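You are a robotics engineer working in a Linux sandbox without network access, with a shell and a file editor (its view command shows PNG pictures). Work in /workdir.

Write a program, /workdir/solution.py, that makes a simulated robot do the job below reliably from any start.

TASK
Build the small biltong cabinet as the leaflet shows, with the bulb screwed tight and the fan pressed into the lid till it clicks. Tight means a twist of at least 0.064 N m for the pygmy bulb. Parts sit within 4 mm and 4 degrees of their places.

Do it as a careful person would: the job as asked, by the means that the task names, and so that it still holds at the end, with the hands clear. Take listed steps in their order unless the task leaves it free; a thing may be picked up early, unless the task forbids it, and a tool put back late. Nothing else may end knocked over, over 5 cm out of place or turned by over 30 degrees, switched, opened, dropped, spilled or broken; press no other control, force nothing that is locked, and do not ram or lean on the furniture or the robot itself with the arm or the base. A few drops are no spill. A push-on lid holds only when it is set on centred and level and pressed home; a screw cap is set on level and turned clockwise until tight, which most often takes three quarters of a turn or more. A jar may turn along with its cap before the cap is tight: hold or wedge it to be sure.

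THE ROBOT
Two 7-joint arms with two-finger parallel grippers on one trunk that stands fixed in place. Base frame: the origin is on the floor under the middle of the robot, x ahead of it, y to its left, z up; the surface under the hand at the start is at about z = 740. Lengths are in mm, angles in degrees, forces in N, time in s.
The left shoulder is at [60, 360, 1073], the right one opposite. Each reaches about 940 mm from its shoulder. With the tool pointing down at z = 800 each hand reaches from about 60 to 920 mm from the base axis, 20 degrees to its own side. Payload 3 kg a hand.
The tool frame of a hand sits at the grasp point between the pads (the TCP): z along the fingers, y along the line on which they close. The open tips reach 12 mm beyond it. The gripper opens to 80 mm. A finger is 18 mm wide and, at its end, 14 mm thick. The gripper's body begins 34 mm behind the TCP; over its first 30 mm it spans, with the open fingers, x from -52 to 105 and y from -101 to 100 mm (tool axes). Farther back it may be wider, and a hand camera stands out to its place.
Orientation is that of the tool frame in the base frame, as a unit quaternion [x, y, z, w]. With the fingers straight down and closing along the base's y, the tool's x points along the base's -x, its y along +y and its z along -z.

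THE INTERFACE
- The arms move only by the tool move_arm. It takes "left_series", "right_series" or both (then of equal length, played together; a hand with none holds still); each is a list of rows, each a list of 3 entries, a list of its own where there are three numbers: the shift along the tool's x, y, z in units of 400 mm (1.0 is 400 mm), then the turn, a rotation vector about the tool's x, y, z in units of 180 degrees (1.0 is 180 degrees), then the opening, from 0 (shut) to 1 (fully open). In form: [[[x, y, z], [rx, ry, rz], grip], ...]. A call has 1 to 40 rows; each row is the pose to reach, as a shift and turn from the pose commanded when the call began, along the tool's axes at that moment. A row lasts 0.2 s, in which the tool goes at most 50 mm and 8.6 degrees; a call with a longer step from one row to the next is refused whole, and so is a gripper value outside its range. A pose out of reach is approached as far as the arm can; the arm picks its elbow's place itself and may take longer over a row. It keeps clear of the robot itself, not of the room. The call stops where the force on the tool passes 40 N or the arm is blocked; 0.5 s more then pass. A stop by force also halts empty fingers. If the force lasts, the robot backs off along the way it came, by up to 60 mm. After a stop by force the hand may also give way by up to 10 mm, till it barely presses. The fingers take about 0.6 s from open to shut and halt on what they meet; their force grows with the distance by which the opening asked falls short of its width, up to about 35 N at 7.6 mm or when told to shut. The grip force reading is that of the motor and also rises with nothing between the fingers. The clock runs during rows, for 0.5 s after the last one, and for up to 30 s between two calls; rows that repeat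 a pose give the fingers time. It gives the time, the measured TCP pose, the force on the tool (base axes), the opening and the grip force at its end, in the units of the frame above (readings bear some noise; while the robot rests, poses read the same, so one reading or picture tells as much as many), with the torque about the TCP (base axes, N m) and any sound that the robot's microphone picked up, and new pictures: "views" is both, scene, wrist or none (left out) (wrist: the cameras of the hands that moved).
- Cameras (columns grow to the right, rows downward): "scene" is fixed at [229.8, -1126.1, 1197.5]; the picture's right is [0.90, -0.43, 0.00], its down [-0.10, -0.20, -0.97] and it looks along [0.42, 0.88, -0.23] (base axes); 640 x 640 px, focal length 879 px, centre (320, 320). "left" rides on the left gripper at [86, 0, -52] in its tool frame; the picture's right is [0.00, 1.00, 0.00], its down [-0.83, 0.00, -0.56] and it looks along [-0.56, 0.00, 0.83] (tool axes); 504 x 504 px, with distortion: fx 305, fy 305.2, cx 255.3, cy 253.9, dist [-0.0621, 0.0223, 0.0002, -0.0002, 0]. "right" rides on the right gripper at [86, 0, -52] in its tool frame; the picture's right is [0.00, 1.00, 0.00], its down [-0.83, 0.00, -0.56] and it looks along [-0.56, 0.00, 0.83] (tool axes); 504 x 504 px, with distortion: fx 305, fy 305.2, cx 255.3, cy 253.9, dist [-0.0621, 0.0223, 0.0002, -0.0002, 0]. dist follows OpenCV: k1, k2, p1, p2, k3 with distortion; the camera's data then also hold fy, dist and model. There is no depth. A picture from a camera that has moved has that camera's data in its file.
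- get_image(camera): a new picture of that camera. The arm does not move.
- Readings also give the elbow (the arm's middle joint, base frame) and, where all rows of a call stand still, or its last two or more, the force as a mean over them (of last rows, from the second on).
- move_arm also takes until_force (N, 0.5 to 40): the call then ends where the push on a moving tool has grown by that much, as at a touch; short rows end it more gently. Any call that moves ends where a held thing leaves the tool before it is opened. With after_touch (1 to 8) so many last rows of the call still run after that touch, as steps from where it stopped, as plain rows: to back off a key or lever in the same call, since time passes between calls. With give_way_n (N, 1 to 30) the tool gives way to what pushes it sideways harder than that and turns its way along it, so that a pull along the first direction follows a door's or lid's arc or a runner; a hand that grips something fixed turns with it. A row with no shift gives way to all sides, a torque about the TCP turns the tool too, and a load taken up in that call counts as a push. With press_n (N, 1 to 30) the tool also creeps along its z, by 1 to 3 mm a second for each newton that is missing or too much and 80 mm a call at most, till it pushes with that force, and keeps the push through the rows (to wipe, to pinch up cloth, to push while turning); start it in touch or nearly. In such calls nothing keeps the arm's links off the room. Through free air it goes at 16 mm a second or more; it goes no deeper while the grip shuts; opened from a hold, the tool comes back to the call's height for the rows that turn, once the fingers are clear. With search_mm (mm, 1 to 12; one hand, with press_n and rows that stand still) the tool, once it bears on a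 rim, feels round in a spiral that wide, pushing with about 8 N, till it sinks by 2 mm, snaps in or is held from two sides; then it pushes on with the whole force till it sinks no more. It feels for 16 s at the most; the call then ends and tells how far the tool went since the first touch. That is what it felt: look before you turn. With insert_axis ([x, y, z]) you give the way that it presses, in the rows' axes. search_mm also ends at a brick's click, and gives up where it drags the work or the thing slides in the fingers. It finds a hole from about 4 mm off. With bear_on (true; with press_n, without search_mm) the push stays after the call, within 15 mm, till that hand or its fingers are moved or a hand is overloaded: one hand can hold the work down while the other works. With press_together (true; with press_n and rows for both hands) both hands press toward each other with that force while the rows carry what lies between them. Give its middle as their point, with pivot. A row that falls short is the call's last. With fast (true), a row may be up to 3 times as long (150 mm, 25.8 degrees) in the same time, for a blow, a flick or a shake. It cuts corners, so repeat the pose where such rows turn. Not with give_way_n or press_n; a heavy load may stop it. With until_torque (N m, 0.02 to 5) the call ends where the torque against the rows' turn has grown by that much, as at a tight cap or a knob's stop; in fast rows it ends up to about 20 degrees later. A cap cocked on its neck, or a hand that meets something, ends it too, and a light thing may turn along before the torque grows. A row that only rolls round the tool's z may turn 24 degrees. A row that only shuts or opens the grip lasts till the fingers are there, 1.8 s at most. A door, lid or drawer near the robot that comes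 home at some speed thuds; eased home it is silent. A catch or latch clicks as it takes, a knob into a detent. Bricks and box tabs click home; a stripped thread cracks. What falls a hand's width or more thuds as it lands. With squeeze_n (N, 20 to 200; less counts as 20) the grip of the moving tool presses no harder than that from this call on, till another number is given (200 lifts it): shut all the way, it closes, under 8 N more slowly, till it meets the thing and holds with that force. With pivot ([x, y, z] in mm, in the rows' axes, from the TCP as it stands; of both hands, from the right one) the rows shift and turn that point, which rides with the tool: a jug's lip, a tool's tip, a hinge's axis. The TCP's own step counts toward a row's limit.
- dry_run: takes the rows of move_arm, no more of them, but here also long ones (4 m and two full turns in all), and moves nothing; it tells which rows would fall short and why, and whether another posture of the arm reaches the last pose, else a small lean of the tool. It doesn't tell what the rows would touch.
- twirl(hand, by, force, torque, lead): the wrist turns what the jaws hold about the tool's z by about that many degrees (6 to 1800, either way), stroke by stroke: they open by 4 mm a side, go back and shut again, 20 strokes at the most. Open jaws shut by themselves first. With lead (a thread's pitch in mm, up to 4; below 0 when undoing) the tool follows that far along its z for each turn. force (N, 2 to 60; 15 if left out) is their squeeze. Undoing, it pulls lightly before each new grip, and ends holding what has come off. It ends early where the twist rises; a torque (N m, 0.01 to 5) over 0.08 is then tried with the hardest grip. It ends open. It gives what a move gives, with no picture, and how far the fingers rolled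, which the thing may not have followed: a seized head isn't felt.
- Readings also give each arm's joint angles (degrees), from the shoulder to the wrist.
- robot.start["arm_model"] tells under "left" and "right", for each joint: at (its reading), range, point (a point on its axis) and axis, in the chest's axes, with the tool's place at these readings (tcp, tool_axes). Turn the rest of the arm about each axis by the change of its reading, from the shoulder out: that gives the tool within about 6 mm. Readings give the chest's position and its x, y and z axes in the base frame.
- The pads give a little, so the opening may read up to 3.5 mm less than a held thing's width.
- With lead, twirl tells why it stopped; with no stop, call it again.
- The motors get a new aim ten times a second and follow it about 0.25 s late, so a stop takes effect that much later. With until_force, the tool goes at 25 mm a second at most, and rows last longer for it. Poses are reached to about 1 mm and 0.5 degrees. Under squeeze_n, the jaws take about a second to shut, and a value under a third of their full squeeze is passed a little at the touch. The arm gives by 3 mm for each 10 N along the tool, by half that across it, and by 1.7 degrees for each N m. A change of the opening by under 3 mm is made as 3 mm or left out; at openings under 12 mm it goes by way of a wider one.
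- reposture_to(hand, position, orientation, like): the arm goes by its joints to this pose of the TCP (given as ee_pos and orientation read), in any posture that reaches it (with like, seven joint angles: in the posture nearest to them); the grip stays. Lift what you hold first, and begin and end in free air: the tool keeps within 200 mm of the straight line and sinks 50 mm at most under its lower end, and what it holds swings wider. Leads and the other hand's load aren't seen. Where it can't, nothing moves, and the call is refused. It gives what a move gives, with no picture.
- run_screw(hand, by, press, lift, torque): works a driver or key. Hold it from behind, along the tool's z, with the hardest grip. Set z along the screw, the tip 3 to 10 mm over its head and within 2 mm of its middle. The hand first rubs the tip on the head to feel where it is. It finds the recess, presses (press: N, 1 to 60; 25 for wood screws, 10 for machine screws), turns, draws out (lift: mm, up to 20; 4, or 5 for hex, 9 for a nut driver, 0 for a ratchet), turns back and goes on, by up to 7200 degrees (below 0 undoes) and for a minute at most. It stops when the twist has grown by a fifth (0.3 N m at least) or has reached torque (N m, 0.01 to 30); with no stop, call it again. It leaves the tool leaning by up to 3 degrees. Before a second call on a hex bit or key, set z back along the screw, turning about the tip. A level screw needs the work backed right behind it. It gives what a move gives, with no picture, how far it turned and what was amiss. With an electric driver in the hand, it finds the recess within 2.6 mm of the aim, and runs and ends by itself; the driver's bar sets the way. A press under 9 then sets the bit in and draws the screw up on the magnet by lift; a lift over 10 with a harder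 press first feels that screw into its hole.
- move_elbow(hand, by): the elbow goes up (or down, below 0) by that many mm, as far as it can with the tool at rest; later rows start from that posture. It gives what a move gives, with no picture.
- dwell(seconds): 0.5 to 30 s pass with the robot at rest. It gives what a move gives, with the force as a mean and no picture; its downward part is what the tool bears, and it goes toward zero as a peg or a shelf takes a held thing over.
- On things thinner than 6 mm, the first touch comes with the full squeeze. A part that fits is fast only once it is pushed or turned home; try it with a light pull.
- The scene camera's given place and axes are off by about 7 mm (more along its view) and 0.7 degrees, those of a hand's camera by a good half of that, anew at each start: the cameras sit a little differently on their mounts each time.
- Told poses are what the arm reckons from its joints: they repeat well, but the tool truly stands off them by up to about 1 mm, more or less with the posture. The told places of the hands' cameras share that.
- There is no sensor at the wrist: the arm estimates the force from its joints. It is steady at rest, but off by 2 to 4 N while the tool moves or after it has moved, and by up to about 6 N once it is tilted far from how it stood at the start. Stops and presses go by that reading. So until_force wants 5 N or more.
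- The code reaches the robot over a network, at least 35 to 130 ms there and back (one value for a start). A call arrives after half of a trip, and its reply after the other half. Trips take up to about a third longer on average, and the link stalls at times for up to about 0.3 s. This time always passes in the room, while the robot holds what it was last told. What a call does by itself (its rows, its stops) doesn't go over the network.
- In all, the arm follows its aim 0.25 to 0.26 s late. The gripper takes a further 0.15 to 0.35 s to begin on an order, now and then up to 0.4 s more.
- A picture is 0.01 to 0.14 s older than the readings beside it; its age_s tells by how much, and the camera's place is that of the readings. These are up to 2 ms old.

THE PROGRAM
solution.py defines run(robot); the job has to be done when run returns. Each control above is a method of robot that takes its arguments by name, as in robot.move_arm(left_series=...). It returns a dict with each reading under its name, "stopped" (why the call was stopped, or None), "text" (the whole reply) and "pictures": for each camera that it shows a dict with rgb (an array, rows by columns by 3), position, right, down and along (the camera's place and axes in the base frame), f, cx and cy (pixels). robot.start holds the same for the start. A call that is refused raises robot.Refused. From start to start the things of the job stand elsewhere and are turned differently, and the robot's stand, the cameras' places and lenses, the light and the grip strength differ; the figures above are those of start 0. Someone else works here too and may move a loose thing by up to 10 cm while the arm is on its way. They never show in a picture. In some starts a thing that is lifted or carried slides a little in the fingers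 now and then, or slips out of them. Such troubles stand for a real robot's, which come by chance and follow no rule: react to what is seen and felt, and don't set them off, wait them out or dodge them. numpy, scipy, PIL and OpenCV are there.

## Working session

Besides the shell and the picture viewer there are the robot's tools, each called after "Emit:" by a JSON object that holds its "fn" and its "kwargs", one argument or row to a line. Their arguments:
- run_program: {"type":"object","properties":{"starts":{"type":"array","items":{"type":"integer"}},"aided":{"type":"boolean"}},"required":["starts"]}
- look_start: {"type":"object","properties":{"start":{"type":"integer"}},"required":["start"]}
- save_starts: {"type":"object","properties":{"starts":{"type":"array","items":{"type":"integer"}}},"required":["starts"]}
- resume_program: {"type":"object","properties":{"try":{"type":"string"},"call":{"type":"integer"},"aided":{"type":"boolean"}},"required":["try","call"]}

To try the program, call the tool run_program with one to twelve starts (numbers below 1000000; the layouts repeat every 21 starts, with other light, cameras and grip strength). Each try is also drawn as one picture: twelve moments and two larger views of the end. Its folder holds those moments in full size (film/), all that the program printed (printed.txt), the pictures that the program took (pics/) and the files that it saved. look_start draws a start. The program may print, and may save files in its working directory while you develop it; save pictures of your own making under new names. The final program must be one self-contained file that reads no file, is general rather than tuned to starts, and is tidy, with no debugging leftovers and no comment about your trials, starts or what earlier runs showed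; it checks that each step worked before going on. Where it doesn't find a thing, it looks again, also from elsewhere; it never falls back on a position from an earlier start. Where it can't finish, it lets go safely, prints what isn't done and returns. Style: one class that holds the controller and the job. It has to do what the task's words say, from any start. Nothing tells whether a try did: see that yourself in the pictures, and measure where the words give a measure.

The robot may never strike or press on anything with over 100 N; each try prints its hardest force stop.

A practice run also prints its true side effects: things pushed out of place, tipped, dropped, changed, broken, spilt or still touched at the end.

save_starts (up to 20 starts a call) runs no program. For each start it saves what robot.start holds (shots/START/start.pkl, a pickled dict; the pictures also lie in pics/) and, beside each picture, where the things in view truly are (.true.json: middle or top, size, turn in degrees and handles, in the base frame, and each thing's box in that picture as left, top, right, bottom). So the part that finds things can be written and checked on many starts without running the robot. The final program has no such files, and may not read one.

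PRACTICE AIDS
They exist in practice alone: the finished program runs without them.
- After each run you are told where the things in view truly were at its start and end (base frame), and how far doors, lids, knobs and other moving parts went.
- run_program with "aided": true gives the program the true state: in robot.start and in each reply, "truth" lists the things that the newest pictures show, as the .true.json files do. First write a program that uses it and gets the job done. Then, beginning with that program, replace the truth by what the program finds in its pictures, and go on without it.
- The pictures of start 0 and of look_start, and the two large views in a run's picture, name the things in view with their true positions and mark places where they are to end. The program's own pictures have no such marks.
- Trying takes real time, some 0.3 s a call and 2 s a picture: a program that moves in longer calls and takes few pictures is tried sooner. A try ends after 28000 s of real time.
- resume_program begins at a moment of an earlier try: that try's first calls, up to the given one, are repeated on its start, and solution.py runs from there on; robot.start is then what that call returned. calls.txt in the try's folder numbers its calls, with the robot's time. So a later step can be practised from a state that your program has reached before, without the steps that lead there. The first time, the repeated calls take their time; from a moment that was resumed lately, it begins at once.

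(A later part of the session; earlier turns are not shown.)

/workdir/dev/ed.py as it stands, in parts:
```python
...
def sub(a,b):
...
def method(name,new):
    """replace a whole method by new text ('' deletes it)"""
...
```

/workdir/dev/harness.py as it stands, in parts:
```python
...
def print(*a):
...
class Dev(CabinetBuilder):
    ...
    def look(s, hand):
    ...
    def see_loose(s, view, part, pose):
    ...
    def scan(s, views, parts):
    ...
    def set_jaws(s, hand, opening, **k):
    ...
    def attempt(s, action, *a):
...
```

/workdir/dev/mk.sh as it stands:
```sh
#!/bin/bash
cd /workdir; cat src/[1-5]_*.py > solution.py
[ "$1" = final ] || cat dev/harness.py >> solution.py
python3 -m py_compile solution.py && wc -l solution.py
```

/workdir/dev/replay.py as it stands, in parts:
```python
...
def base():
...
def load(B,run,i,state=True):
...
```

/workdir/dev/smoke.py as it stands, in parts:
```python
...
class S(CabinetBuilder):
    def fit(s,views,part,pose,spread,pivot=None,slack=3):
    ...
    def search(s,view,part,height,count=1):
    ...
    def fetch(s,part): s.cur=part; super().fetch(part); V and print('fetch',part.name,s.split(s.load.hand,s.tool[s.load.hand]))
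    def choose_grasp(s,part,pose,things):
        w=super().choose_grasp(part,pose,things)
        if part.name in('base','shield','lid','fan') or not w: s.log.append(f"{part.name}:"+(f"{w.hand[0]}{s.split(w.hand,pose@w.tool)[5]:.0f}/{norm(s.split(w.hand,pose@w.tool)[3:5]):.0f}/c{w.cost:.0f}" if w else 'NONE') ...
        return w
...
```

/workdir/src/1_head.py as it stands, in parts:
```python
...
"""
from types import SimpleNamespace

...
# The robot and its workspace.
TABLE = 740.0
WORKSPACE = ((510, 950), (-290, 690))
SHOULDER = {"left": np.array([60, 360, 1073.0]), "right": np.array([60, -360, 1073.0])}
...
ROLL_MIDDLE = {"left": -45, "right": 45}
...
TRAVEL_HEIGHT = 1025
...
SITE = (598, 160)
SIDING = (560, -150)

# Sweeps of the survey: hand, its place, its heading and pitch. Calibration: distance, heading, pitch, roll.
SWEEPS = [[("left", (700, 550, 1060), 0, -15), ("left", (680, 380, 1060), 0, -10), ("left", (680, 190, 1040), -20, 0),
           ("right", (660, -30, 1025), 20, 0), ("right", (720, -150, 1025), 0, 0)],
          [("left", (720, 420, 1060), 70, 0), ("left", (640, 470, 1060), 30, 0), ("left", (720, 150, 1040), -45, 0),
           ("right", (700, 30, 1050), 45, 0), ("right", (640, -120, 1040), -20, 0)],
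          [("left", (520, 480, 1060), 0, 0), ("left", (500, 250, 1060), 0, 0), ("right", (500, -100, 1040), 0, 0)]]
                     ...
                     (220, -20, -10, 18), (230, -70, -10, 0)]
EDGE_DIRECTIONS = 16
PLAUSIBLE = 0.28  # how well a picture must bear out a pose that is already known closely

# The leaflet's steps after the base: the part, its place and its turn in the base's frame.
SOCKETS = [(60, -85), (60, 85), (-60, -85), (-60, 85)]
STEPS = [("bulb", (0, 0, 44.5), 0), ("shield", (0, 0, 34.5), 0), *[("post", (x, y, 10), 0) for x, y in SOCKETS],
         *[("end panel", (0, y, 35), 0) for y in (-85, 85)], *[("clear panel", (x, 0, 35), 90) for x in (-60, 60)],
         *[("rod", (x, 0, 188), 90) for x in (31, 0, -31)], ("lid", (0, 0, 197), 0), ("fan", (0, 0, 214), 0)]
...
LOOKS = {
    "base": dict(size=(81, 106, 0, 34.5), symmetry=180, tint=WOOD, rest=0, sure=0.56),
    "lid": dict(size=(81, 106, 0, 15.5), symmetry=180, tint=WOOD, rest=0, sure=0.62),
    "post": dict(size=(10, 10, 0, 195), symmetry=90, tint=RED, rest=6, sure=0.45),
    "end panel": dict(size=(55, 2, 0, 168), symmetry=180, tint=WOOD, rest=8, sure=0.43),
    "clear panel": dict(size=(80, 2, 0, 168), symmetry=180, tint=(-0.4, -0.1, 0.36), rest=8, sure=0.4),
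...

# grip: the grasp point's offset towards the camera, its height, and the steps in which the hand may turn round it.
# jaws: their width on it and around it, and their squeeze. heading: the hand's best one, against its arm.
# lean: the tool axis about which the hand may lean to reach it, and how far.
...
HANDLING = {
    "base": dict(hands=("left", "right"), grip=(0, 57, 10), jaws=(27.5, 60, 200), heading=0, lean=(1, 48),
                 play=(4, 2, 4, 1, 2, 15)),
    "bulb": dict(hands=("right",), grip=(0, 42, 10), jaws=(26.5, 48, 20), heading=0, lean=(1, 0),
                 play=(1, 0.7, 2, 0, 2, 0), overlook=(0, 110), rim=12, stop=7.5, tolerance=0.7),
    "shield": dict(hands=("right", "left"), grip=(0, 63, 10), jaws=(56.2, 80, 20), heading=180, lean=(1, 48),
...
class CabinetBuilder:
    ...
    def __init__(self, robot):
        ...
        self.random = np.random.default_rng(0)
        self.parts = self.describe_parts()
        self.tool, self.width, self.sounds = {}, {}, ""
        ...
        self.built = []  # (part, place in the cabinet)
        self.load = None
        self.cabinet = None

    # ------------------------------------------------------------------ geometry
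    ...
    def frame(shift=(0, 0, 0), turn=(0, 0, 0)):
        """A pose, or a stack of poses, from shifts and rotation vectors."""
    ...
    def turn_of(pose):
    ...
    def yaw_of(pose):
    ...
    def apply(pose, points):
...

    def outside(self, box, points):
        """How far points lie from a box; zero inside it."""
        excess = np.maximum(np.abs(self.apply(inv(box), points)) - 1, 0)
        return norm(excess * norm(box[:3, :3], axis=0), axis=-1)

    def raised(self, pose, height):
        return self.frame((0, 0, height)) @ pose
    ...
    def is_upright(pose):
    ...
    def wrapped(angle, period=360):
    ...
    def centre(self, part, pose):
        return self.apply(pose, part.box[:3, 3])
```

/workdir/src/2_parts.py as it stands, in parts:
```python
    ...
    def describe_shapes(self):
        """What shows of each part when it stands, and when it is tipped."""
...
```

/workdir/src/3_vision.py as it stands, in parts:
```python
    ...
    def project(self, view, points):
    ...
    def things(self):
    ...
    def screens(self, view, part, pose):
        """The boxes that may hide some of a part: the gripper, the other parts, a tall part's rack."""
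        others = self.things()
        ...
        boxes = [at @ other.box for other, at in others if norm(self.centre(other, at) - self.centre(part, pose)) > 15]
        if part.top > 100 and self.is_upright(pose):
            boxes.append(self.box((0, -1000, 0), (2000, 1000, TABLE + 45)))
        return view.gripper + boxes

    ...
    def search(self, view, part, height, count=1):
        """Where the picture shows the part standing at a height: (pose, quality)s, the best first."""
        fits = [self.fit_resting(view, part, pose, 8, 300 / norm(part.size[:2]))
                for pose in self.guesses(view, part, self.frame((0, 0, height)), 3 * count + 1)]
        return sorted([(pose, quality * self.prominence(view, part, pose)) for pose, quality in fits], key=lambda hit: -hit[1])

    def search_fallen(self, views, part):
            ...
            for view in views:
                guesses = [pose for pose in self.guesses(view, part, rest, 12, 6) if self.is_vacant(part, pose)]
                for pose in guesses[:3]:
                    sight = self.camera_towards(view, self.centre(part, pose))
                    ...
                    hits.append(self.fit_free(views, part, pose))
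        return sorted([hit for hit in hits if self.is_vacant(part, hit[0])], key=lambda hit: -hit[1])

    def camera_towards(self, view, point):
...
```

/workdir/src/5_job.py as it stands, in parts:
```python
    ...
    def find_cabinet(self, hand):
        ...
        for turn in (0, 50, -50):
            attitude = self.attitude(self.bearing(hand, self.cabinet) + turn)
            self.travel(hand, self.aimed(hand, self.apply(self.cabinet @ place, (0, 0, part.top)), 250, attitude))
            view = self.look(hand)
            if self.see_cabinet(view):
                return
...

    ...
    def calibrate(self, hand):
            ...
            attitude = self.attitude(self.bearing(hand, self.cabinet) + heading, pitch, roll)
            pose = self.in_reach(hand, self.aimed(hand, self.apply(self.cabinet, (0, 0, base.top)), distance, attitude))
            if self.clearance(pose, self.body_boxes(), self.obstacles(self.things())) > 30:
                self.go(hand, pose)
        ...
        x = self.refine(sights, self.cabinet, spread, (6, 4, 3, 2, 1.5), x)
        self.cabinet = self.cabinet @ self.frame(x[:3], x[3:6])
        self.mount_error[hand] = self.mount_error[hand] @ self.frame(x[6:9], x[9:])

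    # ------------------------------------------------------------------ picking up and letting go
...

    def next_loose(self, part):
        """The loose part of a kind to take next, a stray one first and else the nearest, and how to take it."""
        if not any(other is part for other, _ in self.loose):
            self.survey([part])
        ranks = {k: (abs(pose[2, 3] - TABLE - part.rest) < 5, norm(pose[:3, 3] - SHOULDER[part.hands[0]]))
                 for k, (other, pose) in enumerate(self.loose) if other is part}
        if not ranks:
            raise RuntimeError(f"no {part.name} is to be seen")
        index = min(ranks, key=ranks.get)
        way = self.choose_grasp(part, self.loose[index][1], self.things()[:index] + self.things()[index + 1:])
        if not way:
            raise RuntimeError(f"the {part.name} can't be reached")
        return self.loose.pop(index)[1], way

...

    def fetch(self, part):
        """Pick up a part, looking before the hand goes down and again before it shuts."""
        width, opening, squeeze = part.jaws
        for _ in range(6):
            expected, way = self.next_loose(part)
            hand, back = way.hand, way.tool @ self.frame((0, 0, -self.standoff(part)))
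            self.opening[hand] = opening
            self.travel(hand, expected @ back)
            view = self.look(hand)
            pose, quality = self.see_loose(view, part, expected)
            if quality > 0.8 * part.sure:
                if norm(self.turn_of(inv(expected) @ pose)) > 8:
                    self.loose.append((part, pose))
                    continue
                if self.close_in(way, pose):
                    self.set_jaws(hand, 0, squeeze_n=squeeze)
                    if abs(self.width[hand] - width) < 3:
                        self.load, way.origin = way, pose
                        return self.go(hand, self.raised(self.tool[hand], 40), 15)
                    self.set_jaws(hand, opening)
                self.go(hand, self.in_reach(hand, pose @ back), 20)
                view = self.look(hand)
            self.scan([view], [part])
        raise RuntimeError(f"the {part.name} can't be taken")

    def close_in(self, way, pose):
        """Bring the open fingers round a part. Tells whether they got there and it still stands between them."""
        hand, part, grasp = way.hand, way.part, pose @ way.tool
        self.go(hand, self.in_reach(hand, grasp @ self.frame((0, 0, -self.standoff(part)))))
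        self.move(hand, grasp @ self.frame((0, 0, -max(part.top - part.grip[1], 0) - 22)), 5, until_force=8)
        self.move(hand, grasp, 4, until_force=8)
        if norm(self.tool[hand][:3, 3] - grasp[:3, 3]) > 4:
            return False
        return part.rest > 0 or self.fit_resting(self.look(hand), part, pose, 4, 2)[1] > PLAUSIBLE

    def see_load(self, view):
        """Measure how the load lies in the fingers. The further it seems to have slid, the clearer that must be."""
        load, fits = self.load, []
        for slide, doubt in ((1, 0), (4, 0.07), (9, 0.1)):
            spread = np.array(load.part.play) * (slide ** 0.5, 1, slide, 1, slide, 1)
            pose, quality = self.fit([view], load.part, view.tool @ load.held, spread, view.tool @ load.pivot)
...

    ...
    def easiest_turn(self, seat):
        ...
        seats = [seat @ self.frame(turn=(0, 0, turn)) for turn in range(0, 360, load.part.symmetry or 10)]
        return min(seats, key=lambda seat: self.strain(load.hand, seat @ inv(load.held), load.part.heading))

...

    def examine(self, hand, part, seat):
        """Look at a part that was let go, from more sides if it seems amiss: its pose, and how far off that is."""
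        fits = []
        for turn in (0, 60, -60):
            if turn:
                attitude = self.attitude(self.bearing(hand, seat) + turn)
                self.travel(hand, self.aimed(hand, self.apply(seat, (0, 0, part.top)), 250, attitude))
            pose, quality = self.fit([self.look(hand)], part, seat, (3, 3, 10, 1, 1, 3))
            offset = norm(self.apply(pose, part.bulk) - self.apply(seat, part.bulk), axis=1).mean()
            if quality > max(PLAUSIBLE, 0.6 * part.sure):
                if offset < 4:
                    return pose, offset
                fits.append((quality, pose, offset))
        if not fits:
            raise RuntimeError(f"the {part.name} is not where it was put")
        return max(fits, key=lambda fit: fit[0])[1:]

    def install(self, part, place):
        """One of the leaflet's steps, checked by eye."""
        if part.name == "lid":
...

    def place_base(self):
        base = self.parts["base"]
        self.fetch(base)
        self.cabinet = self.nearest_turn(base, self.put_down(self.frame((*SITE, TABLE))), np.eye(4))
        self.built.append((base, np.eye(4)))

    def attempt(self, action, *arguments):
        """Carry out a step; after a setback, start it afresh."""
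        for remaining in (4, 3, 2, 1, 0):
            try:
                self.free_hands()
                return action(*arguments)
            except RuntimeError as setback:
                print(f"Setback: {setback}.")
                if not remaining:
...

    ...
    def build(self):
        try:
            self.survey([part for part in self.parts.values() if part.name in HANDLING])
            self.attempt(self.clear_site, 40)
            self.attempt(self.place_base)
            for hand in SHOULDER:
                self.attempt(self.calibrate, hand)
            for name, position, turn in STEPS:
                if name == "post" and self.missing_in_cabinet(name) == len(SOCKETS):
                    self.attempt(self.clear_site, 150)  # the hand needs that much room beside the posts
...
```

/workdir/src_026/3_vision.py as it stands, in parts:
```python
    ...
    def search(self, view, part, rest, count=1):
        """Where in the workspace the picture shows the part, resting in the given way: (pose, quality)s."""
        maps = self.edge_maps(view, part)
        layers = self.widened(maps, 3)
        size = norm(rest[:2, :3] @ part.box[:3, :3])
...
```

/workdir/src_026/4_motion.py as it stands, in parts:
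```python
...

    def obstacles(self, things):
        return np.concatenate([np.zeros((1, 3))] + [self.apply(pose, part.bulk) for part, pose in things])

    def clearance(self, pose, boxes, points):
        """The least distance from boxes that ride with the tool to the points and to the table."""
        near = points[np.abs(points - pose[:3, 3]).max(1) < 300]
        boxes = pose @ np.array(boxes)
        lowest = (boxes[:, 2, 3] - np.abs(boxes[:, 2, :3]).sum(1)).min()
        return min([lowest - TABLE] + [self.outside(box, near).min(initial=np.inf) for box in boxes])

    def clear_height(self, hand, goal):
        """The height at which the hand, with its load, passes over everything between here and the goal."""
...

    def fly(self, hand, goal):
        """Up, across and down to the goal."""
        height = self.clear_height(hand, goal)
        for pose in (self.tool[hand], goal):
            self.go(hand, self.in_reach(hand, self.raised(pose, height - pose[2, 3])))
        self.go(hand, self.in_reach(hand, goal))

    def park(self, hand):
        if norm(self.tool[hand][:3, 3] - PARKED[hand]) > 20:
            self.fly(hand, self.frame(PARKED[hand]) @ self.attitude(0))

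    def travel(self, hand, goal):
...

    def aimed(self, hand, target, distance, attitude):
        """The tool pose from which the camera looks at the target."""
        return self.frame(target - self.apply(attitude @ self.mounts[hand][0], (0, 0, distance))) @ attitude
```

View /tmp/m.png

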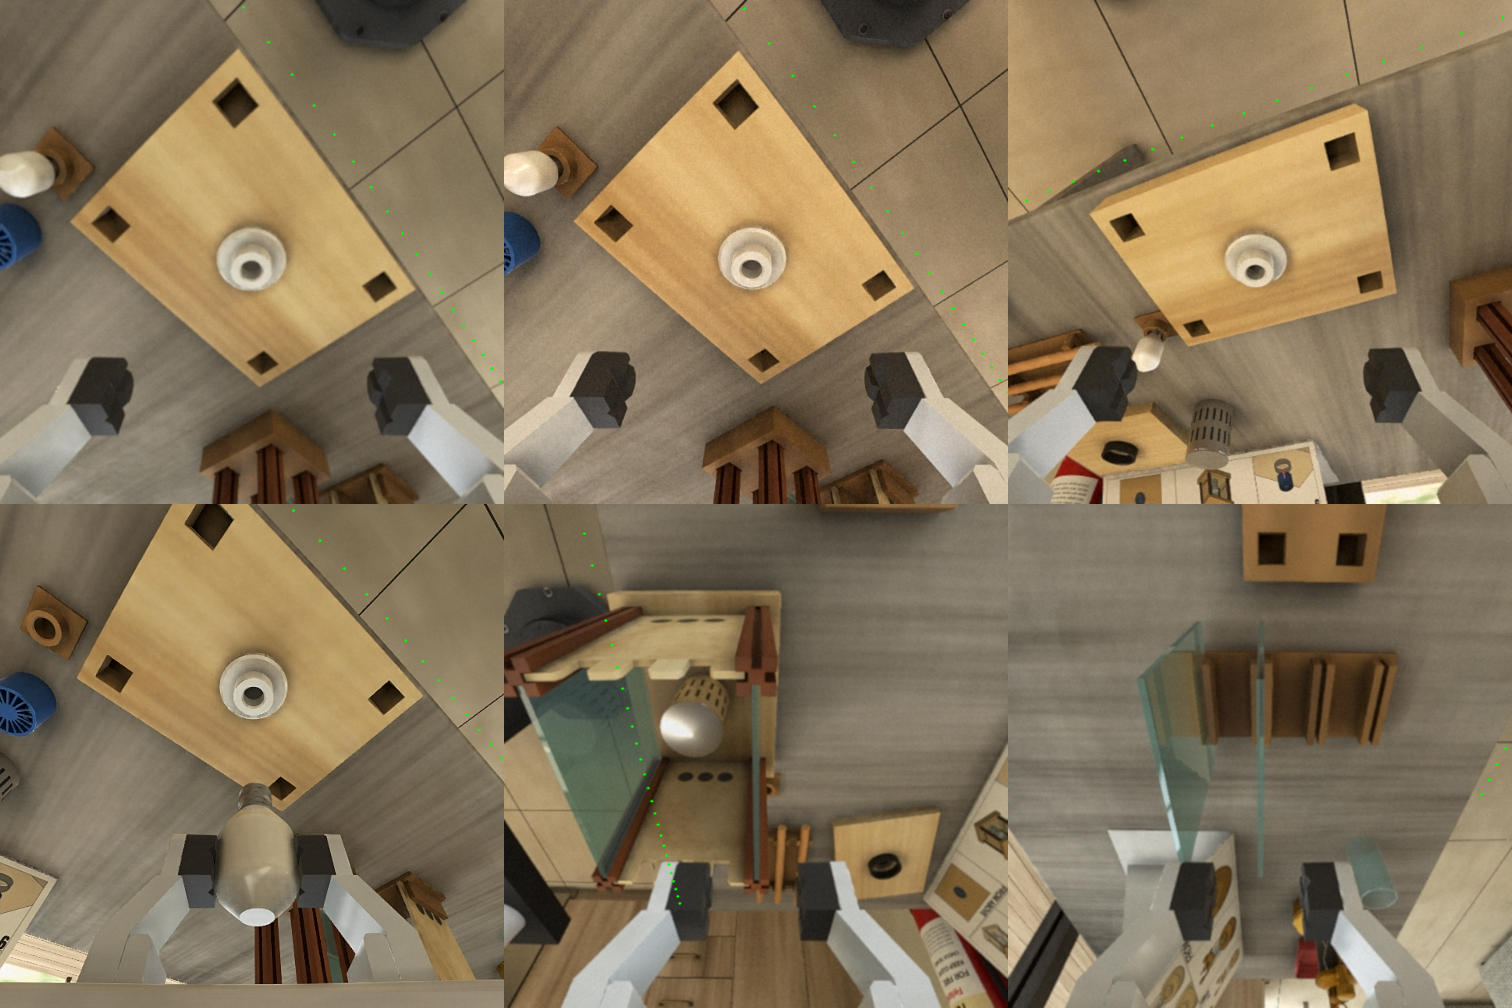

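```bash
cd /workdir/dev; cat > t20.py <<'E'
from replay import *
B=base()
for run in sorted(glob.glob('/workdir/runs/02[356]_*')):
  run=run.split('/')[-1]; out=[]
  for i in range(9,26):
    try: v=load(B,run,i); B.mount_error=pickle.load(open(f'/workdir/runs/{run}/v030.pkl','rb'))['mount_error']
    except Exception: continue
    xs=np.arange(480,540,0.5)
    for y0,y1 in ((-100,30),(290,420)):
        ys=np.linspace(y0,y1,60); ok=B.in_picture(v,B.project(v,np.c_[np.full(60,490),ys,np.full(60,740)]))&B.in_picture(v,B.project(v,np.c_[np.full(60,535),ys,np.full(60,740)]))
        if ok.sum()<30 or v.camera[0,3]<515: continue
        pr=[np.stack([map_coordinates(v.rgb[...,k],B.project(v,np.c_[np.full(60,x),ys,np.full(60,740)][ok]).T[::-1],order=1,mode='nearest') for k in range(3)],-1) for x in xs]
        d=np.median(norm(np.array(pr)[2:]-np.array(pr)[:-2],axis=-1),1); out.append(f'{y0}:{xs[np.argmax(d)+1]}({d.max():.0f})')
  print(run,*sorted(out))
E
python3 t20.py
```

```text
023_start0 -100:509.0(37) -100:510.0(38) -100:510.0(62) -100:510.5(16) 290:493.5(64) 290:510.0(31) 290:511.0(20) 290:512.0(26) 290:525.0(6)
023_start1 -100:510.5(20) -100:510.5(44) -100:511.5(19) -100:512.5(10) 290:490.5(36) 290:510.0(37) 290:511.0(28) 290:511.5(35)
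023_start12 -100:510.5(55) -100:511.0(37) -100:512.0(32) -100:512.5(13) 290:489.5(43) 290:510.0(41) 290:511.5(18) 290:511.5(23)
023_start7 -100:511.0(23) 290:510.0(59)
025_start10 -100:511.5(47) -100:512.0(27) -100:512.5(25) -100:512.5(9) 290:493.5(39) 290:510.0(33) 290:511.0(32) 290:511.5(28)
025_start11 -100:487.5(65) -100:510.0(71) -100:511.5(15) -100:512.0(19) -100:512.0(21) 290:488.5(95) 290:510.0(41) 290:511.0(36) 290:522.0(5)
025_start2 -100:510.5(22) -100:511.0(22) -100:511.0(40) -100:513.0(10) 290:493.0(32) 290:510.5(35) 290:511.0(28) 290:511.5(23)
025_start3 -100:509.5(55) -100:511.0(12) -100:511.0(26) -100:511.0(28) -100:511.5(41) 290:487.5(59) 290:509.0(29) 290:509.5(22) 290:510.0(34)
025_start4 -100:510.5(48) -100:511.0(29) -100:512.0(25) -100:512.5(8) 290:490.0(35) 290:510.0(29) 290:510.5(19) 290:511.0(18)
025_start5 -100:510.5(49) -100:511.0(35) -100:511.0(38) 290:495.0(40) 290:510.5(42) 290:511.5(19) 290:511.5(25)
025_start6 -100:510.5(55) -100:511.0(25) -100:511.5(22) -100:512.0(14) 290:491.5(45) 290:510.0(25) 290:510.5(29) 290:510.5(31)
025_start8 -100:510.0(29) -100:510.5(25) -100:510.5(31) -100:513.0(7) 290:511.0(21) 290:511.0(40) 290:512.0(18) 290:512.5(21)
026_start11 -100:510.0(69) -100:512.0(13) -100:512.0(18) -100:512.5(21) 290:486.0(90) 290:510.5(39) 290:511.0(37) 290:520.0(4)
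026_start13 -100:511.0(35) -100:511.0(43) -100:512.0(35) -100:513.0(9) 290:496.5(25) 290:510.5(44) 290:512.5(13) 290:512.5(18)
026_start14 -100:509.5(47) -100:511.0(28) -100:512.0(25) -100:512.0(9) 290:494.5(38) 290:509.5(43) 290:510.0(30) 290:510.5(29)
026_start15 -100:510.0(42) -100:510.0(46) -100:510.0(70) -100:511.5(11) 290:493.0(64) 290:510.0(30) 290:510.0(53) 290:511.0(28)
026_start16 -100:510.5(44) -100:511.5(34) -100:512.0(29) -100:512.5(10) 290:497.0(34) 290:510.5(35) 290:511.5(18) 290:512.0(19)
026_start17 -100:503.5(19) -100:505.5(15) -100:510.5(54) 290:483.5(67) 290:511.0(29) 290:511.5(39) 290:512.5(26) 290:517.5(29)
026_start18 -100:510.0(19) -100:510.0(34) -100:510.5(14) -100:511.5(29) -100:512.5(7) 290:490.5(26) 290:509.5(23) 290:509.5(34) 290:510.5(26) 290:511.5(33)
026_start19 -100:510.5(37) -100:510.5(46) -100:511.0(28) -100:512.0(9) 290:493.5(42) 290:509.5(29) 290:510.5(27) 290:510.5(64)
026_start2 -100:511.0(22) -100:511.0(44) -100:511.5(23) -100:513.0(10) 290:491.0(32) 290:510.0(36) 290:510.5(28) 290:511.5(22)
026_start3 -100:510.0(57) -100:511.0(27) -100:511.5(25) -100:512.0(13) 290:487.5(63) 290:508.5(28) 290:509.0(7) 290:509.5(32)
026_start5 -100:510.5(51) -100:512.0(34) -100:512.0(35) 290:494.5(41) 290:510.0(44) 290:512.0(19) 290:512.0(20)
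026_start6 -100:510.0(61) -100:511.0(22) -100:511.0(23) -100:512.0(13) 290:489.5(49) 290:510.0(27) 290:511.0(29) 290:511.5(30)
```

```bash
cd /workdir/dev; cat > p3.py <<'E'
from ed import *
# ---- head
sub('''TABLE = 740.0
WORKSPACE = ((510, 950), (-290, 690))''','''TABLE, TABLE_EDGE = 740.0, 510.0
WORKSPACE = ((TABLE_EDGE, 950), (-290, 690))''')
sub('''SIDING = (560, -150)
''','''SIDING = (560, -150)
# Each hand stands a fallen part up at its stage. A panel that lies flat is turned in the clearing, and then drawn to
# where it overhangs the table: its middle, and the way its top points.
STAGE = {"left": (560, 400), "right": (560, -240)}
CLEARING = (570, 420)
OVERHANG = ((545, 500), 160)
''')
sub('''EDGE_DIRECTIONS = 16
PLAUSIBLE = 0.28  # how well a picture must bear out a pose that is already known closely
''','''EDGE_DIRECTIONS = 16
PLAUSIBLE = 0.28  # how well a picture must bear out a pose that is already known closely
CORNERS = np.mgrid[-1:2:2, -1:2:2, -1:2:2].reshape(3, -1).T
''')
sub('''
# grip: the grasp''','''RACKS = {"post": (23, 23, -6, 26), "end panel": (45, 12, -8, 40), "clear panel": (45, 12, -8, 40),
         "rod": (70, 18, -24, 4), "bulb": (18, 18, -4, 14)}

# grip: the grasp''')
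sub('''        self.load = None
        self.cabinet = None
''','''        self.racks = []  # (rack, pose)
        self.lost = {}  # for a kind of part, where one that has gone astray was last
        self.load = None
        self.cabinet = None
''')
method('outside','''
    def outside(self, box, points):
        """How far points lie from a box; below zero inside it."""
        excess = (np.abs(self.apply(inv(box), points)) - 1) * norm(box[:3, :3], axis=0)
        return norm(np.maximum(excess, 0), axis=-1) + np.minimum(excess.max(-1), 0)
''')
sub('''        return self.apply(pose, part.box[:3, 3])
''','''        return self.apply(pose, part.box[:3, 3])

    def turned(self, part, turn):
        """The move that turns a part about its middle, in its own frame."""
        return self.frame(part.box[:3, 3], turn) @ self.frame(-part.box[:3, 3])
''')
# ---- parts
method('describe_parts','''
    def solid(self, half_x, half_y, bottom, top):
        """A box, and points that fill it."""
        low, high = (-half_x, -half_y, bottom), (half_x, half_y, top)
        ticks = [np.linspace(a, b, int((b - a) / 12) + 3) for a, b in zip(low, high)]
        return SimpleNamespace(box=self.box(low, high), bulk=np.stack(np.meshgrid(*ticks), -1).reshape(-1, 3), top=top)

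    def describe_parts(self):
        parts, shapes = {}, self.describe_shapes()
        for name, looks in LOOKS.items():
            part = parts[name] = self.solid(*looks["size"])
            vars(part).update(looks, **HANDLING.get(name, {}), name=name)
            part.shape, part.tipped_shape = shapes[name]
            part.radii = np.sqrt((part.box[:3, :3] ** 2).sum() - np.diag(part.box)[:3] ** 2)
            part.rack = self.solid(*RACKS[name]) if name in RACKS else None
            part.ends = [self.turned(part, (turn, 0, 0)) for turn in (0, 180)[:1 + (name in ("post", "clear panel"))]]
            if not part.symmetry:
                radius = part.size[0]
                part.bulk[:, :2] *= radius / np.maximum(norm(part.bulk[:, :2], axis=1, keepdims=True), radius)
        return parts
''')
# ---- vision
sub('''        """The boxes that may hide some of a part: the gripper, the other parts, a tall part's rack."""''','''        """The boxes that may hide some of a part: the gripper, the other parts, the racks."""''')
sub('''        if part.top > 100 and self.is_upright(pose):
            boxes.append(''','''        if not self.is_upright(pose):
            boxes += [at @ rack.box for rack, at in self.racks]
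        elif part.top > 100:
            boxes.append(''')
sub('''if self.is_vacant(part, pose)]
                for pose in guesses[:3]:''','''if self.is_vacant(part, pose, -1, 0.3)]
                for pose in guesses[:3]:''')
sub('''        return sorted([hit for hit in hits if self.is_vacant(part, hit[0])], key=lambda hit: -hit[1])
''','''        return hits
''')
sub('''(pose, quality)s, the best first."""
        hits = []
        for tilt''','''(pose, quality)s."""
        hits = []
        for tilt''')
# ---- motion
sub('''            self.load = None
            self.loose.append((load.part, load.origin))
''','''            self.lost[load.part.name], self.load = self.load_pose(), None
''')
method('obstacles','''
    def obstacles(self, things):
        """Points that fill these things and line the table's edge."""
        edge = np.linspace((TABLE_EDGE, WORKSPACE[1][0], TABLE), (TABLE_EDGE, WORKSPACE[1][1], TABLE), 100)
        return np.concatenate([edge] + [self.apply(pose, thing.bulk) for thing, pose in things])
''')
method('clearance','''
    def clearance(self, pose, boxes, points):
        """The least distance from boxes that ride with the tool to the points and to the table."""
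        near = points[np.abs(points - pose[:3, 3]).max(1) < 300]
        table = self.box((TABLE_EDGE, -2000, 0), (2000, 2000, TABLE))
        return min(np.r_[self.outside(box, near), self.outside(table, self.apply(box, CORNERS))].min()
                   for box in pose @ np.array(boxes))
''')
method('clear_height','''
    def cross(self, hand, goal, floor):
        """Go to the goal in level stretches, no higher over the floor than the things on the way demand."""
        boxes = self.body_boxes() + [self.finger_box(self.opening[hand])]
        if self.load and self.load.hand == hand:
            boxes[-1] = self.load.held @ self.load.part.box
        points = self.obstacles(self.things() + self.racks)
        poses = [self.raised(pose, -pose[2, 3]) for pose in [self.tool[hand], *self.path(hand, goal, 20)]]
        needs = np.full(len(poses), float(floor))
        for k, pose in enumerate(poses):
            while self.clearance(self.raised(pose, needs[k]), boxes, points) < 20:
                needs[k] += 12
        needs = np.minimum(np.maximum.accumulate(needs), np.maximum.accumulate(needs[::-1])[::-1])
        levels = np.maximum(needs[:-1], needs[1:])
        for level, stretch in groupby(range(len(levels)), levels.__getitem__):
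            stretch = list(stretch)
            for pose in (poses[stretch[0]], poses[stretch[-1] + 1]):
                self.go(hand, self.in_reach(hand, self.raised(pose, level)))
        self.go(hand, self.in_reach(hand, goal))
''')
method('fly','''
    def fly(self, hand, goal):
        """Carry a load low, and an empty hand high. A steep lean is taken up and given up aloft, on the spot."""
        states = np.array([self.split(hand, pose) for pose in (self.tool[hand], goal)])
        floor = states[:, 2].min() if self.load and self.load.hand == hand else max(TRAVEL_HEIGHT, *states[:, 2])
        for x, y, _, *lean, heading in states:
            if norm(lean) > 55 and norm((states[1] - states[0])[3:5]) > 30:
                floor = TRAVEL_HEIGHT
                self.cross(hand, self.frame((x, y, floor)) @ self.attitude(heading), floor)
        self.cross(hand, goal, floor)
''')
method('aimed','''
    def aimed(self, hand, target, distance, attitude):
        """The tool pose from which the camera looks at the target."""
        return self.in_reach(hand, self.frame(target - self.apply(attitude @ self.mounts[hand][0], (0, 0, distance))) @ attitude)

    def view_from(self, hand, target, distance, turn):
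        """A picture of the target from one side, and from further off where the hand has no room."""
        attitude = self.attitude(self.bearing(hand, self.frame(target)) + turn)
        boxes, points = self.body_boxes() + [self.finger_box(80)], self.obstacles(self.things())
        while self.clearance(self.aimed(hand, target, distance, attitude), boxes, points) < 30:
            distance += 15
        self.travel(hand, self.aimed(hand, target, distance, attitude))
        return self.look(hand)

    def can_follow(self, hand, poses):
        """Whether the arm, as it reckons itself, gets through these poses from where it is."""
        return "every row is in reach" in self.robot.dry_run(**self.rows(hand, poses))["text"]
''')
method('play','''
    def rows(self, hand, poses):
        return {hand + "_series": [[(shift[:3, 3] / 400).tolist(), (self.turn_of(shift) / 180).tolist(), self.opening[hand] / 80]
                                   for shift in inv(self.tool[hand]) @ np.array(poses)]}

    def play(self, hand, poses, **options):
        return self.call("move_arm", **self.rows(hand, poses), **options)
''')
sub('from types import','from itertools import groupby, product\nfrom types import')
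# ---- job
method('is_vacant','''
    def is_vacant(self, part, pose, margin=6, share=0.1):
        """Whether less than a share of the part would lie within a margin of any known thing, or in a thin one's place."""
        bulk = self.apply(pose, part.bulk)
        return all(np.mean(self.outside(at @ other.box, bulk) < max(margin, 7 - min(other.size[:2]))) < share
                   for other, at in self.things())
''')
method('survey','''
    def sweep(self, stations):
        views = []
        for hand, position, heading, pitch in stations:
            self.travel(hand, self.frame(position) @ self.attitude(heading, pitch))
            views.append(self.look(hand))
        return views

    def survey(self):
        """Sweep over the table, from other sides each time, till no part is missing."""
        parts = [self.parts[name] for name in HANDLING]
        for stations in SWEEPS:
            if any(self.missing(part) for part in parts):
                self.scan(self.sweep(stations), parts)
        self.racks = [(part.rack, pose) for part, pose in self.loose if part.rack]

    def views_round(self, target, distance):
        hand = "left" if target[1] > 60 else "right"
        self.opening[hand] = 80
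        return [self.view_from(hand, target, distance, turn) for turn in (-70, 0, 70)]

    def recover(self, part):
        """Find a part that has gone astray, however it lies: first about where it was last, then all over the table."""
        last = self.lost.get(part.name)
        for stations in [None] * (last is not None) + SWEEPS:
            views = self.sweep(stations) if stations else self.views_round((*self.centre(part, last)[:2], TABLE + 30), 340)
            standing = [pose for view in views for pose, _ in self.search(view, part, TABLE + part.rest)[:1]]
            hits = [self.fit_free(views, part, pose) for pose in standing + [last] * (last is not None)]
            tried = []
            for guess, quality in sorted(hits + self.search_fallen(views, part), key=lambda hit: -hit[1]):
                middle = self.centre(part, guess)
                if len(tried) < 3 and quality > PLAUSIBLE and self.is_vacant(part, guess, -1, 0.3) \\
                        and all(norm(middle - other) > 20 for other in tried):
                    tried.append(middle)
                    if self.confirm(part, guess):
                        return self.lost.pop(part.name, None)
        raise LookupError(f"no {part.name} is to be seen")

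    def confirm(self, part, guess):
        """Look closely at what may be the part, or the part another way round, and note it if it is."""
        views = self.views_round(self.centre(part, guess), 160 + part.radii.max())
        turns = [(0, 0, 0)] * 2 + [(0, 180, 0)] * 2 + {"clear panel": [(0, 90, 0)] * 2, "post": [(0, 0, 45)]}.get(part.name, [])
        pose, quality = max((self.fit_free(views, part, guess @ self.turned(part, turn)) for turn in turns),
                            key=lambda fit: fit[1])
        found = quality > 0.8 * part.sure and self.is_vacant(part, pose, -1, 0.3)
        if found:
            self.loose.append((part, self.settled(part, pose)))
        return found

    def settled(self, part, pose):
        """A measured pose, made level and set on the table where it is nearly so."""
        poses = [pose @ end for end in part.ends]
        if part.name == "rod" or not part.symmetry:
            poses = [pose @ self.frame(turn=np.eye(3)[0 if part.symmetry else 2] * turn) for turn in range(360)]
        pose = max(poses, key=lambda pose: pose[2, 2] + pose[2, 1] * (not part.symmetry))
        axis = np.abs(pose[2, :3]).argmax()
        tilt = np.degrees(np.cross(np.eye(3)[axis] * np.sign(pose[2, axis]), pose[2, :3]))
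        if norm(tilt) < 4:
            pose = pose @ self.turned(part, -tilt)
        gap = self.apply(pose, part.bulk)[:, 2].min() - TABLE
        return self.raised(pose, -gap * (gap < 3.5))
''')
sub('''            attitude = self.attitude(self.bearing(hand, self.cabinet) + turn)
            self.travel(hand, self.aimed(hand, self.apply(self.cabinet @ place, (0, 0, part.top)), 250, attitude))
            view = self.look(hand)
''','''            view = self.view_from(hand, self.apply(self.cabinet @ place, (0, 0, part.top)), 250, turn)
''')
sub('''self.in_reach(hand, self.aimed(hand, self.apply(self.cabinet, (0, 0, base.top)), distance, attitude))''','''self.aimed(hand, self.apply(self.cabinet, (0, 0, base.top)), distance, attitude)''')
sub('''        self.cabinet = self.cabinet @ self.frame(x[:3], x[3:6])
        self.mount_error[hand] = self.mount_error[hand] @ self.frame(x[6:9], x[9:])
''','''        pose, rough = self.cabinet @ self.frame(x[:3], x[3:6]), self.mount_error[hand]
        self.mount_error[hand] = rough @ self.frame(x[6:9], x[9:])
        if min(self.quality([view], base, pose) for view in views) < PLAUSIBLE:
            self.mount_error[hand] = rough
            raise RuntimeError("the pictures of the base disagree")
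        self.cabinet = pose
''')
method('choose_grasp','''
    def grasps(self, part, pose):
        """The ways to take a part. One that is tipped may be taken from its side, to be stood up and taken again."""
        offset, height, turn = part.grip
        axis, most = part.lean
        leans = [(lean * axis, lean * (1 - axis), False) for lean in np.linspace(-most, most, 2 * (most // 3) + 1)]
        if not self.is_upright(pose) and part.name in ("post", "shield", "bulb"):
            leans += [(-pitch, 0, True) for pitch in range(10, 80, 5)]
        for hand, end, heading, (pitch, roll, regrip) in product(SHOULDER, part.ends, range(0, 360, turn), leans):
            pivot = self.frame(turn=(0, 0, heading)) @ self.frame((-offset, 0, height - 8 * regrip))
            tool = end @ pivot @ self.attitude(0, pitch, roll)
            if (pose @ tool)[2, 2] < 0.1:
                lowest = self.apply(pose @ tool @ self.finger_box(part.jaws[0]), CORNERS)[:, 2].min()
                back = self.frame((0, 0, -np.clip(max(TABLE + 2 - lowest, 5 * regrip), 0, 9) * (lowest > TABLE - 12)))
                shut = pivot @ self.attitude(0, pitch) @ back
                cost = self.strain(hand, pose @ tool, part.heading) + 2 * abs(roll) + 10 * regrip
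                yield SimpleNamespace(part=part, hand=hand, tool=tool @ back, held=inv(shut), pivot=inv(shut) @ pivot,
                                      cost=cost + (8 * part.hands.index(hand) if hand in part.hands else 150),
                                      regrip=regrip, heading=-1.8 * ROLL_MIDDLE[hand] if regrip else part.heading)

    def choose_grasp(self, part, pose):
        """The easiest way to take a part that keeps clear of the other things; None if there is none."""
        others, racks, own = (self.obstacles(things) for things in (self.things(), self.racks, [(part, pose)]))
        body, fingers = self.body_boxes(), [self.finger_box(part.jaws[1])]
        best = SimpleNamespace(cost=1e3)
        for way in sorted(self.grasps(part, pose), key=lambda way: way.cost):
            if way.cost < best.cost:
                tool = pose @ way.tool
                gap = min(self.clearance(tool, body, own) + 4, self.clearance(tool, body, others) - 5,
                          self.clearance(tool, fingers, others) + 3)
                way.cost += 2 * max(0, 15 - gap) + 100 * (gap < 4) if gap > -3 else np.inf
                way.cost += 8 * max(0, -self.clearance(tool, body + fingers, racks))
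                if way.cost < best.cost and (self.is_upright(pose) or self.gets_to(way.hand, tool)):
                    best = way
        return best if best.cost < 1e3 else None

    def gets_to(self, hand, tool):
        """Whether the arm can come down from aloft to a leaning tool pose."""
        state = self.split(hand, tool)
        if norm(state[3:5]) < 35:
            return True
        aloft = self.in_reach(hand, self.frame((*state[:2], TRAVEL_HEIGHT)) @ self.attitude(state[5]))
        return self.can_follow(hand, self.path(hand, aloft, 100)[::-4][::-1] + [tool @ self.frame((0, 0, -45)), tool])
''')
method('next_loose','''
    def next_loose(self, part):
        """The pose of the loose part of a kind to take next: a stray one first, and else the nearest."""
        if part.name in self.lost or not any(other is part for other, _ in self.loose):
            self.recover(part)
        ranks = {k: (self.is_laid_out(part, pose), norm(pose[:3, 3] - SHOULDER[part.hands[0]]))
                 for k, (other, pose) in enumerate(self.loose) if other is part}
        return self.loose.pop(min(ranks, key=ranks.get))[1]

    def is_laid_out(self, part, pose):
        return self.is_upright(pose) and abs(pose[2, 3] - TABLE - part.rest) < 4
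''')
method('fetch','''
    def fetch(self, part):
        """Get a part into a hand the way it is fitted, standing it up or drawing it out first if it has fallen."""
        for _ in range(10):
            pose = self.next_loose(part)
            self.lost[part.name] = pose
            way = self.choose_grasp(part, pose)
            if not way:
                self.slide_out(part, pose)
            elif self.pick(way, pose):
                if not way.regrip:
                    return
                self.free_hands()
        raise LookupError(f"the {part.name} can't be taken")

    def pick(self, way, pose):
        """Pick up a part, looking before the hand goes down and again before it shuts. Tells whether it is held."""
        hand, part, stands = way.hand, way.part, self.is_upright(pose)
        width, self.opening[hand], squeeze = part.jaws
        back = way.tool @ self.frame((0, 0, -self.standoff(part) if stands else -45))
        self.travel(hand, pose @ back)
        if stands:
            view, expected = self.look(hand), pose
            pose, quality = self.see_loose(view, part, expected)
            if quality < 0.7 * part.sure:
                return self.look_again(view, part)
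            if norm(self.turn_of(inv(expected) @ pose)) > 8:
                self.loose.append((part, pose))
                del self.lost[part.name]
                return False
            self.go(hand, self.in_reach(hand, pose @ back))
        if self.close_in(way, pose):
            self.set_jaws(hand, 0, squeeze_n=squeeze)
            if abs(self.width[hand] - width) < 3:
                self.load, way.origin = way, pose if stands else self.stand_for(way)
                del self.lost[part.name]
                self.go(hand, self.raised(self.tool[hand], 40), 15)
                return True
            self.set_jaws(hand, part.jaws[1])
        self.go(hand, self.in_reach(hand, pose @ back), 20)
        return False

    def look_again(self, view, part):
        """A part that is not where it was may stand elsewhere in the same picture."""
        known = len(self.loose)
        self.scan([view] * (part.rest == 0), [part])
        if len(self.loose) > known:
            del self.lost[part.name]
        return False

    def stand_for(self, way):
        """Where a part that was picked up tipped can be stood: the bulb in its socket, a panel in its rack."""
        part = way.part
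        if part.name == "bulb":
            return self.raised(self.cabinet, STEPS[0][1][2] + part.stop)
        places = [pose for rack, pose in self.racks if rack is part.rack and "panel" in part.name and self.is_vacant(part, pose)]
        return (places + [self.frame((*STAGE[way.hand], TABLE + part.size[1] * (part.name == "rod")))])[0]

    def slide_out(self, part, pose):
        """Draw a part that can't be gripped into the open under the fingertips, and a flat panel on to the table's edge."""
        hand, middle = "left", self.centre(part, pose)
        if "panel" not in part.name or abs(pose[2, 1]) < 0.5:
            raise LookupError(f"the {part.name} can't be reached")
        way_out = CLEARING - middle[:2]
        stops = [(middle[:2] + way_out * min(1, 160 / norm(way_out)), 0)]
        spots = list(product((0, -30, 30), (84, 50, 118, 20, 148)))
        if middle[2] < TABLE + 5 and norm(way_out) < 95:
            turn = self.wrapped(OVERHANG[1] - np.degrees(np.arctan2(pose[1, 2], pose[0, 2])), 360 / len(part.ends))
            stops, spots = [(CLEARING, 0), (CLEARING, turn), (OVERHANG[0], turn)], spots[:1]
        moves = [self.frame((*place, middle[2]), (0, 0, turn)) @ self.frame(-middle) for place, turn in stops]
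        points, best = self.obstacles(self.things()), (np.inf, None)
        for (x, z), heading, pitch in product(spots, range(0, 360, 10), (0, -20, 20)):
            tool = self.frame(self.apply(pose, (x, 0, z))) @ self.attitude(heading, pitch) @ self.frame((0, 0, -14))
            tools = [tool] + [move @ tool for move in moves]
            cost = sum(self.strain(hand, tool, 0) for tool in tools) + 0.3 * np.hypot(x, z - 84) + 150 * abs(tool[:3, 1] @ pose[:3, 1])
            if cost < best[0] and min(self.clearance(tool, self.body_boxes(), points) for tool in tools) > 8:
                best = cost, tool
        if best[1] is None:
            raise LookupError(f"the {part.name} can't be reached")
        self.opening[hand] = 44
        self.travel(hand, self.raised(best[1], 25))
        if self.move(hand, self.raised(best[1], -25), 2, until_force=6):
            grip = self.tool[hand]
            for move in moves:
                goal = move @ grip
                if self.move(hand, self.raised(goal, self.tool[hand][2, 3] - goal[2, 3]), 10, press_n=8):
                    break
            self.lost[part.name] = self.tool[hand] @ inv(grip) @ pose
        self.go(hand, self.raised(self.tool[hand], 40), 15)
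''')
sub('''        self.go(hand, self.in_reach(hand, grasp @ self.frame((0, 0, -self.standoff(part)))))
        self.move(hand, grasp @ self.frame((0, 0, -max(part.top - part.grip[1], 0) - 22)), 5''','''        self.move(hand, grasp @ self.frame((0, 0, -max(part.top - part.grip[1], 0) - 22)), 5''')
sub('''        for slide, doubt in ((1, 0), (4, 0.07), (9, 0.1)):
            spread = np.array(load.part.play) * (slide ** 0.5, 1, slide, 1, slide, 1)''','''        for slide, doubt in ((1, 0), (4, 0.07), (9, 0.1), (16, 0.11)):
            spread = np.array(load.part.play) * (slide ** 0.5, 1, slide, 1, min(slide, 9), 1)''')
sub('inv(load.held), load.part.heading))','inv(load.held), load.heading))')
method('examine','''
    def examine(self, hand, part, seat):
        """Look at a part that was let go, from more sides if it seems amiss: its pose, and how far off that is."""
        fits, place = [], inv(self.cabinet) @ seat
        for turn in (0, 60, -60):
            view = self.view_from(hand, self.apply(seat, (0, 0, part.top)), 250, turn) if turn else self.look(hand)
            if turn and part.name != "lid" and self.see_cabinet(view):
                seat = self.cabinet @ place
            pose, quality = self.fit([view], part, seat, (3, 3, 10, 1, 1, 3))
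            offset = norm(self.apply(pose, part.bulk) - self.apply(seat, part.bulk), axis=1).mean()
            if quality > max(PLAUSIBLE, 0.6 * part.sure):
                if offset < 4:
                    return pose, offset
                fits.append((quality, pose, offset))
        if not fits:
            self.lost[part.name] = seat
            raise RuntimeError(f"the {part.name} is not where it was put")
        return max(fits, key=lambda fit: fit[0])[1:]
''')
method('place_base','''
    def place_base(self):
        """Bring the base to the site, or back to it if someone has moved it."""
        base = self.parts["base"]
        if self.built:
            if norm(self.cabinet[:2, 3] - SITE) < 12 and abs(self.wrapped(self.yaw_of(self.cabinet), 180)) < 8:
                return
            self.loose.append((self.built.pop()[0], self.cabinet))
        self.fetch(base)
        self.cabinet = self.nearest_turn(base, self.put_down(self.frame((*SITE, TABLE))), np.eye(4))
        self.built.append((base, np.eye(4)))
''')
sub('''            self.survey([part for part in self.parts.values() if part.name in HANDLING])
''','''            self.survey()
''')
sub('''                self.attempt(self.calibrate, hand)
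''','''                self.attempt(self.calibrate, hand)
                self.attempt(self.place_base)
''')
sub('''        except RuntimeError as setback:
            left =''','''        except (RuntimeError, LookupError) as setback:
            left =''')
E
python3 p3.py && ./mk.sh && python3 - <<'E'
s=open('/workdir/dev/smoke.py').read()
s=s.replace("def choose_grasp(s,part,pose,things):\n        w=super().choose_grasp(part,pose,things)","def quality(s,*a): return 1\n    def choose_grasp(s,part,pose):\n        w=super().choose_grasp(part,pose)")
s=s.replace("if part.name in('base','shield','lid','fan') or not w:","if part.name in('base','shield','lid','fan') or not w or w.cost>60:")
open('/workdir/dev/smoke.py','w').write(s)
E
python3 smoke.py q 0 1 2 3 4 5 6 7 8 9 10 11 12 13 14 15 16 17 18 19 | grep -v "between_s\|is built"
```

```text
1463 solution.py
0 371 2719 80 over 2 roll 138 16s base:l-9/0/c0 shield:r205/42/c27 fan:r29/0/c0 rod:r90/0/c72 rod:r90/0/c69 lid:r195/21/c12 fan:r20/0/c0
1 369 2732 80 over 2 roll 137 14s base:l-17/0/c0 shield:l-198/30/c24 fan:r25/3/c2 rod:r90/0/c72 rod:r90/0/c69 lid:r196/12/c6 fan:r20/0/c0
2 369 2697 80 over 2 roll 135 15s base:l-15/0/c0 shield:r205/39/c20 fan:r38/9/c22 rod:r90/0/c72 rod:r90/0/c69 lid:r192/15/c8 fan:r20/0/c0
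3 371 2709 80 over 2 roll 135 13s base:l-11/0/c0 shield:r205/27/c14 fan:r25/0/c0 rod:r90/0/c72 rod:r90/0/c69 lid:r192/15/c8 fan:r20/0/c0
4 375 2755 80 over 2 roll 139 13s base:l-17/0/c0 shield:l-206/42/c44 fan:r32/0/c1 rod:r90/0/c72 rod:r90/0/c69 lid:r193/12/c7 fan:r20/0/c0
5 375 2722 80 over 2 roll 135 12s base:l-12/0/c0 shield:r206/33/c18 fan:r27/3/c2 rod:r90/0/c72 rod:r90/0/c69 lid:r193/18/c9 fan:r20/0/c0
6 367 2700 80 over 2 roll 138 12s base:l-17/0/c0 shield:r205/39/c21 fan:r28/6/c8 rod:r90/0/c72 rod:r90/0/c69 lid:r188/12/c6 fan:r20/0/c0
7 371 2709 80 over 2 roll 134 13s fan:r-48/0/c9 base:l-17/0/c0 shield:r202/33/c18 rod:r90/0/c72 rod:r90/0/c69 lid:r190/21/c11 fan:r20/0/c0
8 372 2717 80 over 2 roll 139 10s base:l-10/0/c0 shield:r208/42/c29 fan:r27/6/c6 rod:r90/0/c72 rod:r90/0/c69 lid:r190/15/c8 fan:r20/0/c0
9 380 2742 80 over 2 roll 140 10s base:l-13/0/c0 shield:r207/42/c35 fan:r197/15/c24 rod:r90/0/c72 rod:r90/0/c69 lid:r191/15/c8 fan:r20/0/c0
10 371 2715 80 over 4 roll 138 10s base:l-17/0/c0 shield:r202/45/c42 fan:r25/6/c6 rod:r90/0/c72 rod:r90/0/c69 lid:r195/12/c6 fan:r20/0/c0
11 372 2711 80 over 2 roll 140 10s base:l-13/0/c0 shield:r210/42/c22 fan:r25/3/c2 rod:r90/0/c72 rod:r90/0/c69 lid:r190/21/c12 fan:r20/0/c0
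12 372 2745 80 over 2 roll 138 9s base:l-19/0/c0 shield:l-197/42/c35 fan:r26/0/c0 rod:r90/0/c72 rod:r90/0/c69 lid:r195/12/c7 fan:r20/0/c0
13 373 2711 80 over 2 roll 134 9s base:l-16/0/c0 shield:r202/39/c20 fan:r30/6/c3 rod:r90/0/c72 rod:r90/0/c69 lid:r194/15/c8 fan:r20/0/c0
14 368 2691 80 over 2 roll 140 9s base:l-12/0/c0 shield:r209/30/c15 fan:r32/6/c4 rod:r90/0/c72 rod:r90/0/c69 lid:r188/15/c9 fan:r20/0/c0
15 374 2722 80 over 2 roll 143 10s fan:r-60/0/c10 base:l-19/0/c0 shield:r209/27/c14 rod:r90/0/c72 rod:r90/0/c69 lid:r191/12/c6 fan:r20/0/c0
16 369 2708 80 over 2 roll 138 10s fan:r-35/18/c17 base:l-9/0/c0 shield:r207/36/c18 rod:r90/0/c72 rod:r90/0/c69 lid:r191/27/c14 fan:r20/0/c0
17 369 2709 80 over 2 roll 139 9s base:l-16/0/c0 shield:r206/42/c25 fan:r30/3/c2 rod:r90/0/c72 rod:r90/0/c69 lid:r194/9/c6 fan:r20/0/c0
18 368 2692 80 over 2 roll 136 10s base:l-16/0/c0 shield:r204/21/c11 fan:r27/6/c3 rod:r90/0/c72 rod:r90/0/c69 rod:r90/0/c60 lid:r192/9/c5 fan:r20/0/c0
19 372 2746 80 over 2 roll 139 10s base:l-9/0/c0 shield:l-204/33/c25 fan:r9/0/c3 rod:r90/0/c72 rod:r90/0/c69 rod:r90/0/c66 lid:r199/12/c6 fan:r20/0/c0
```

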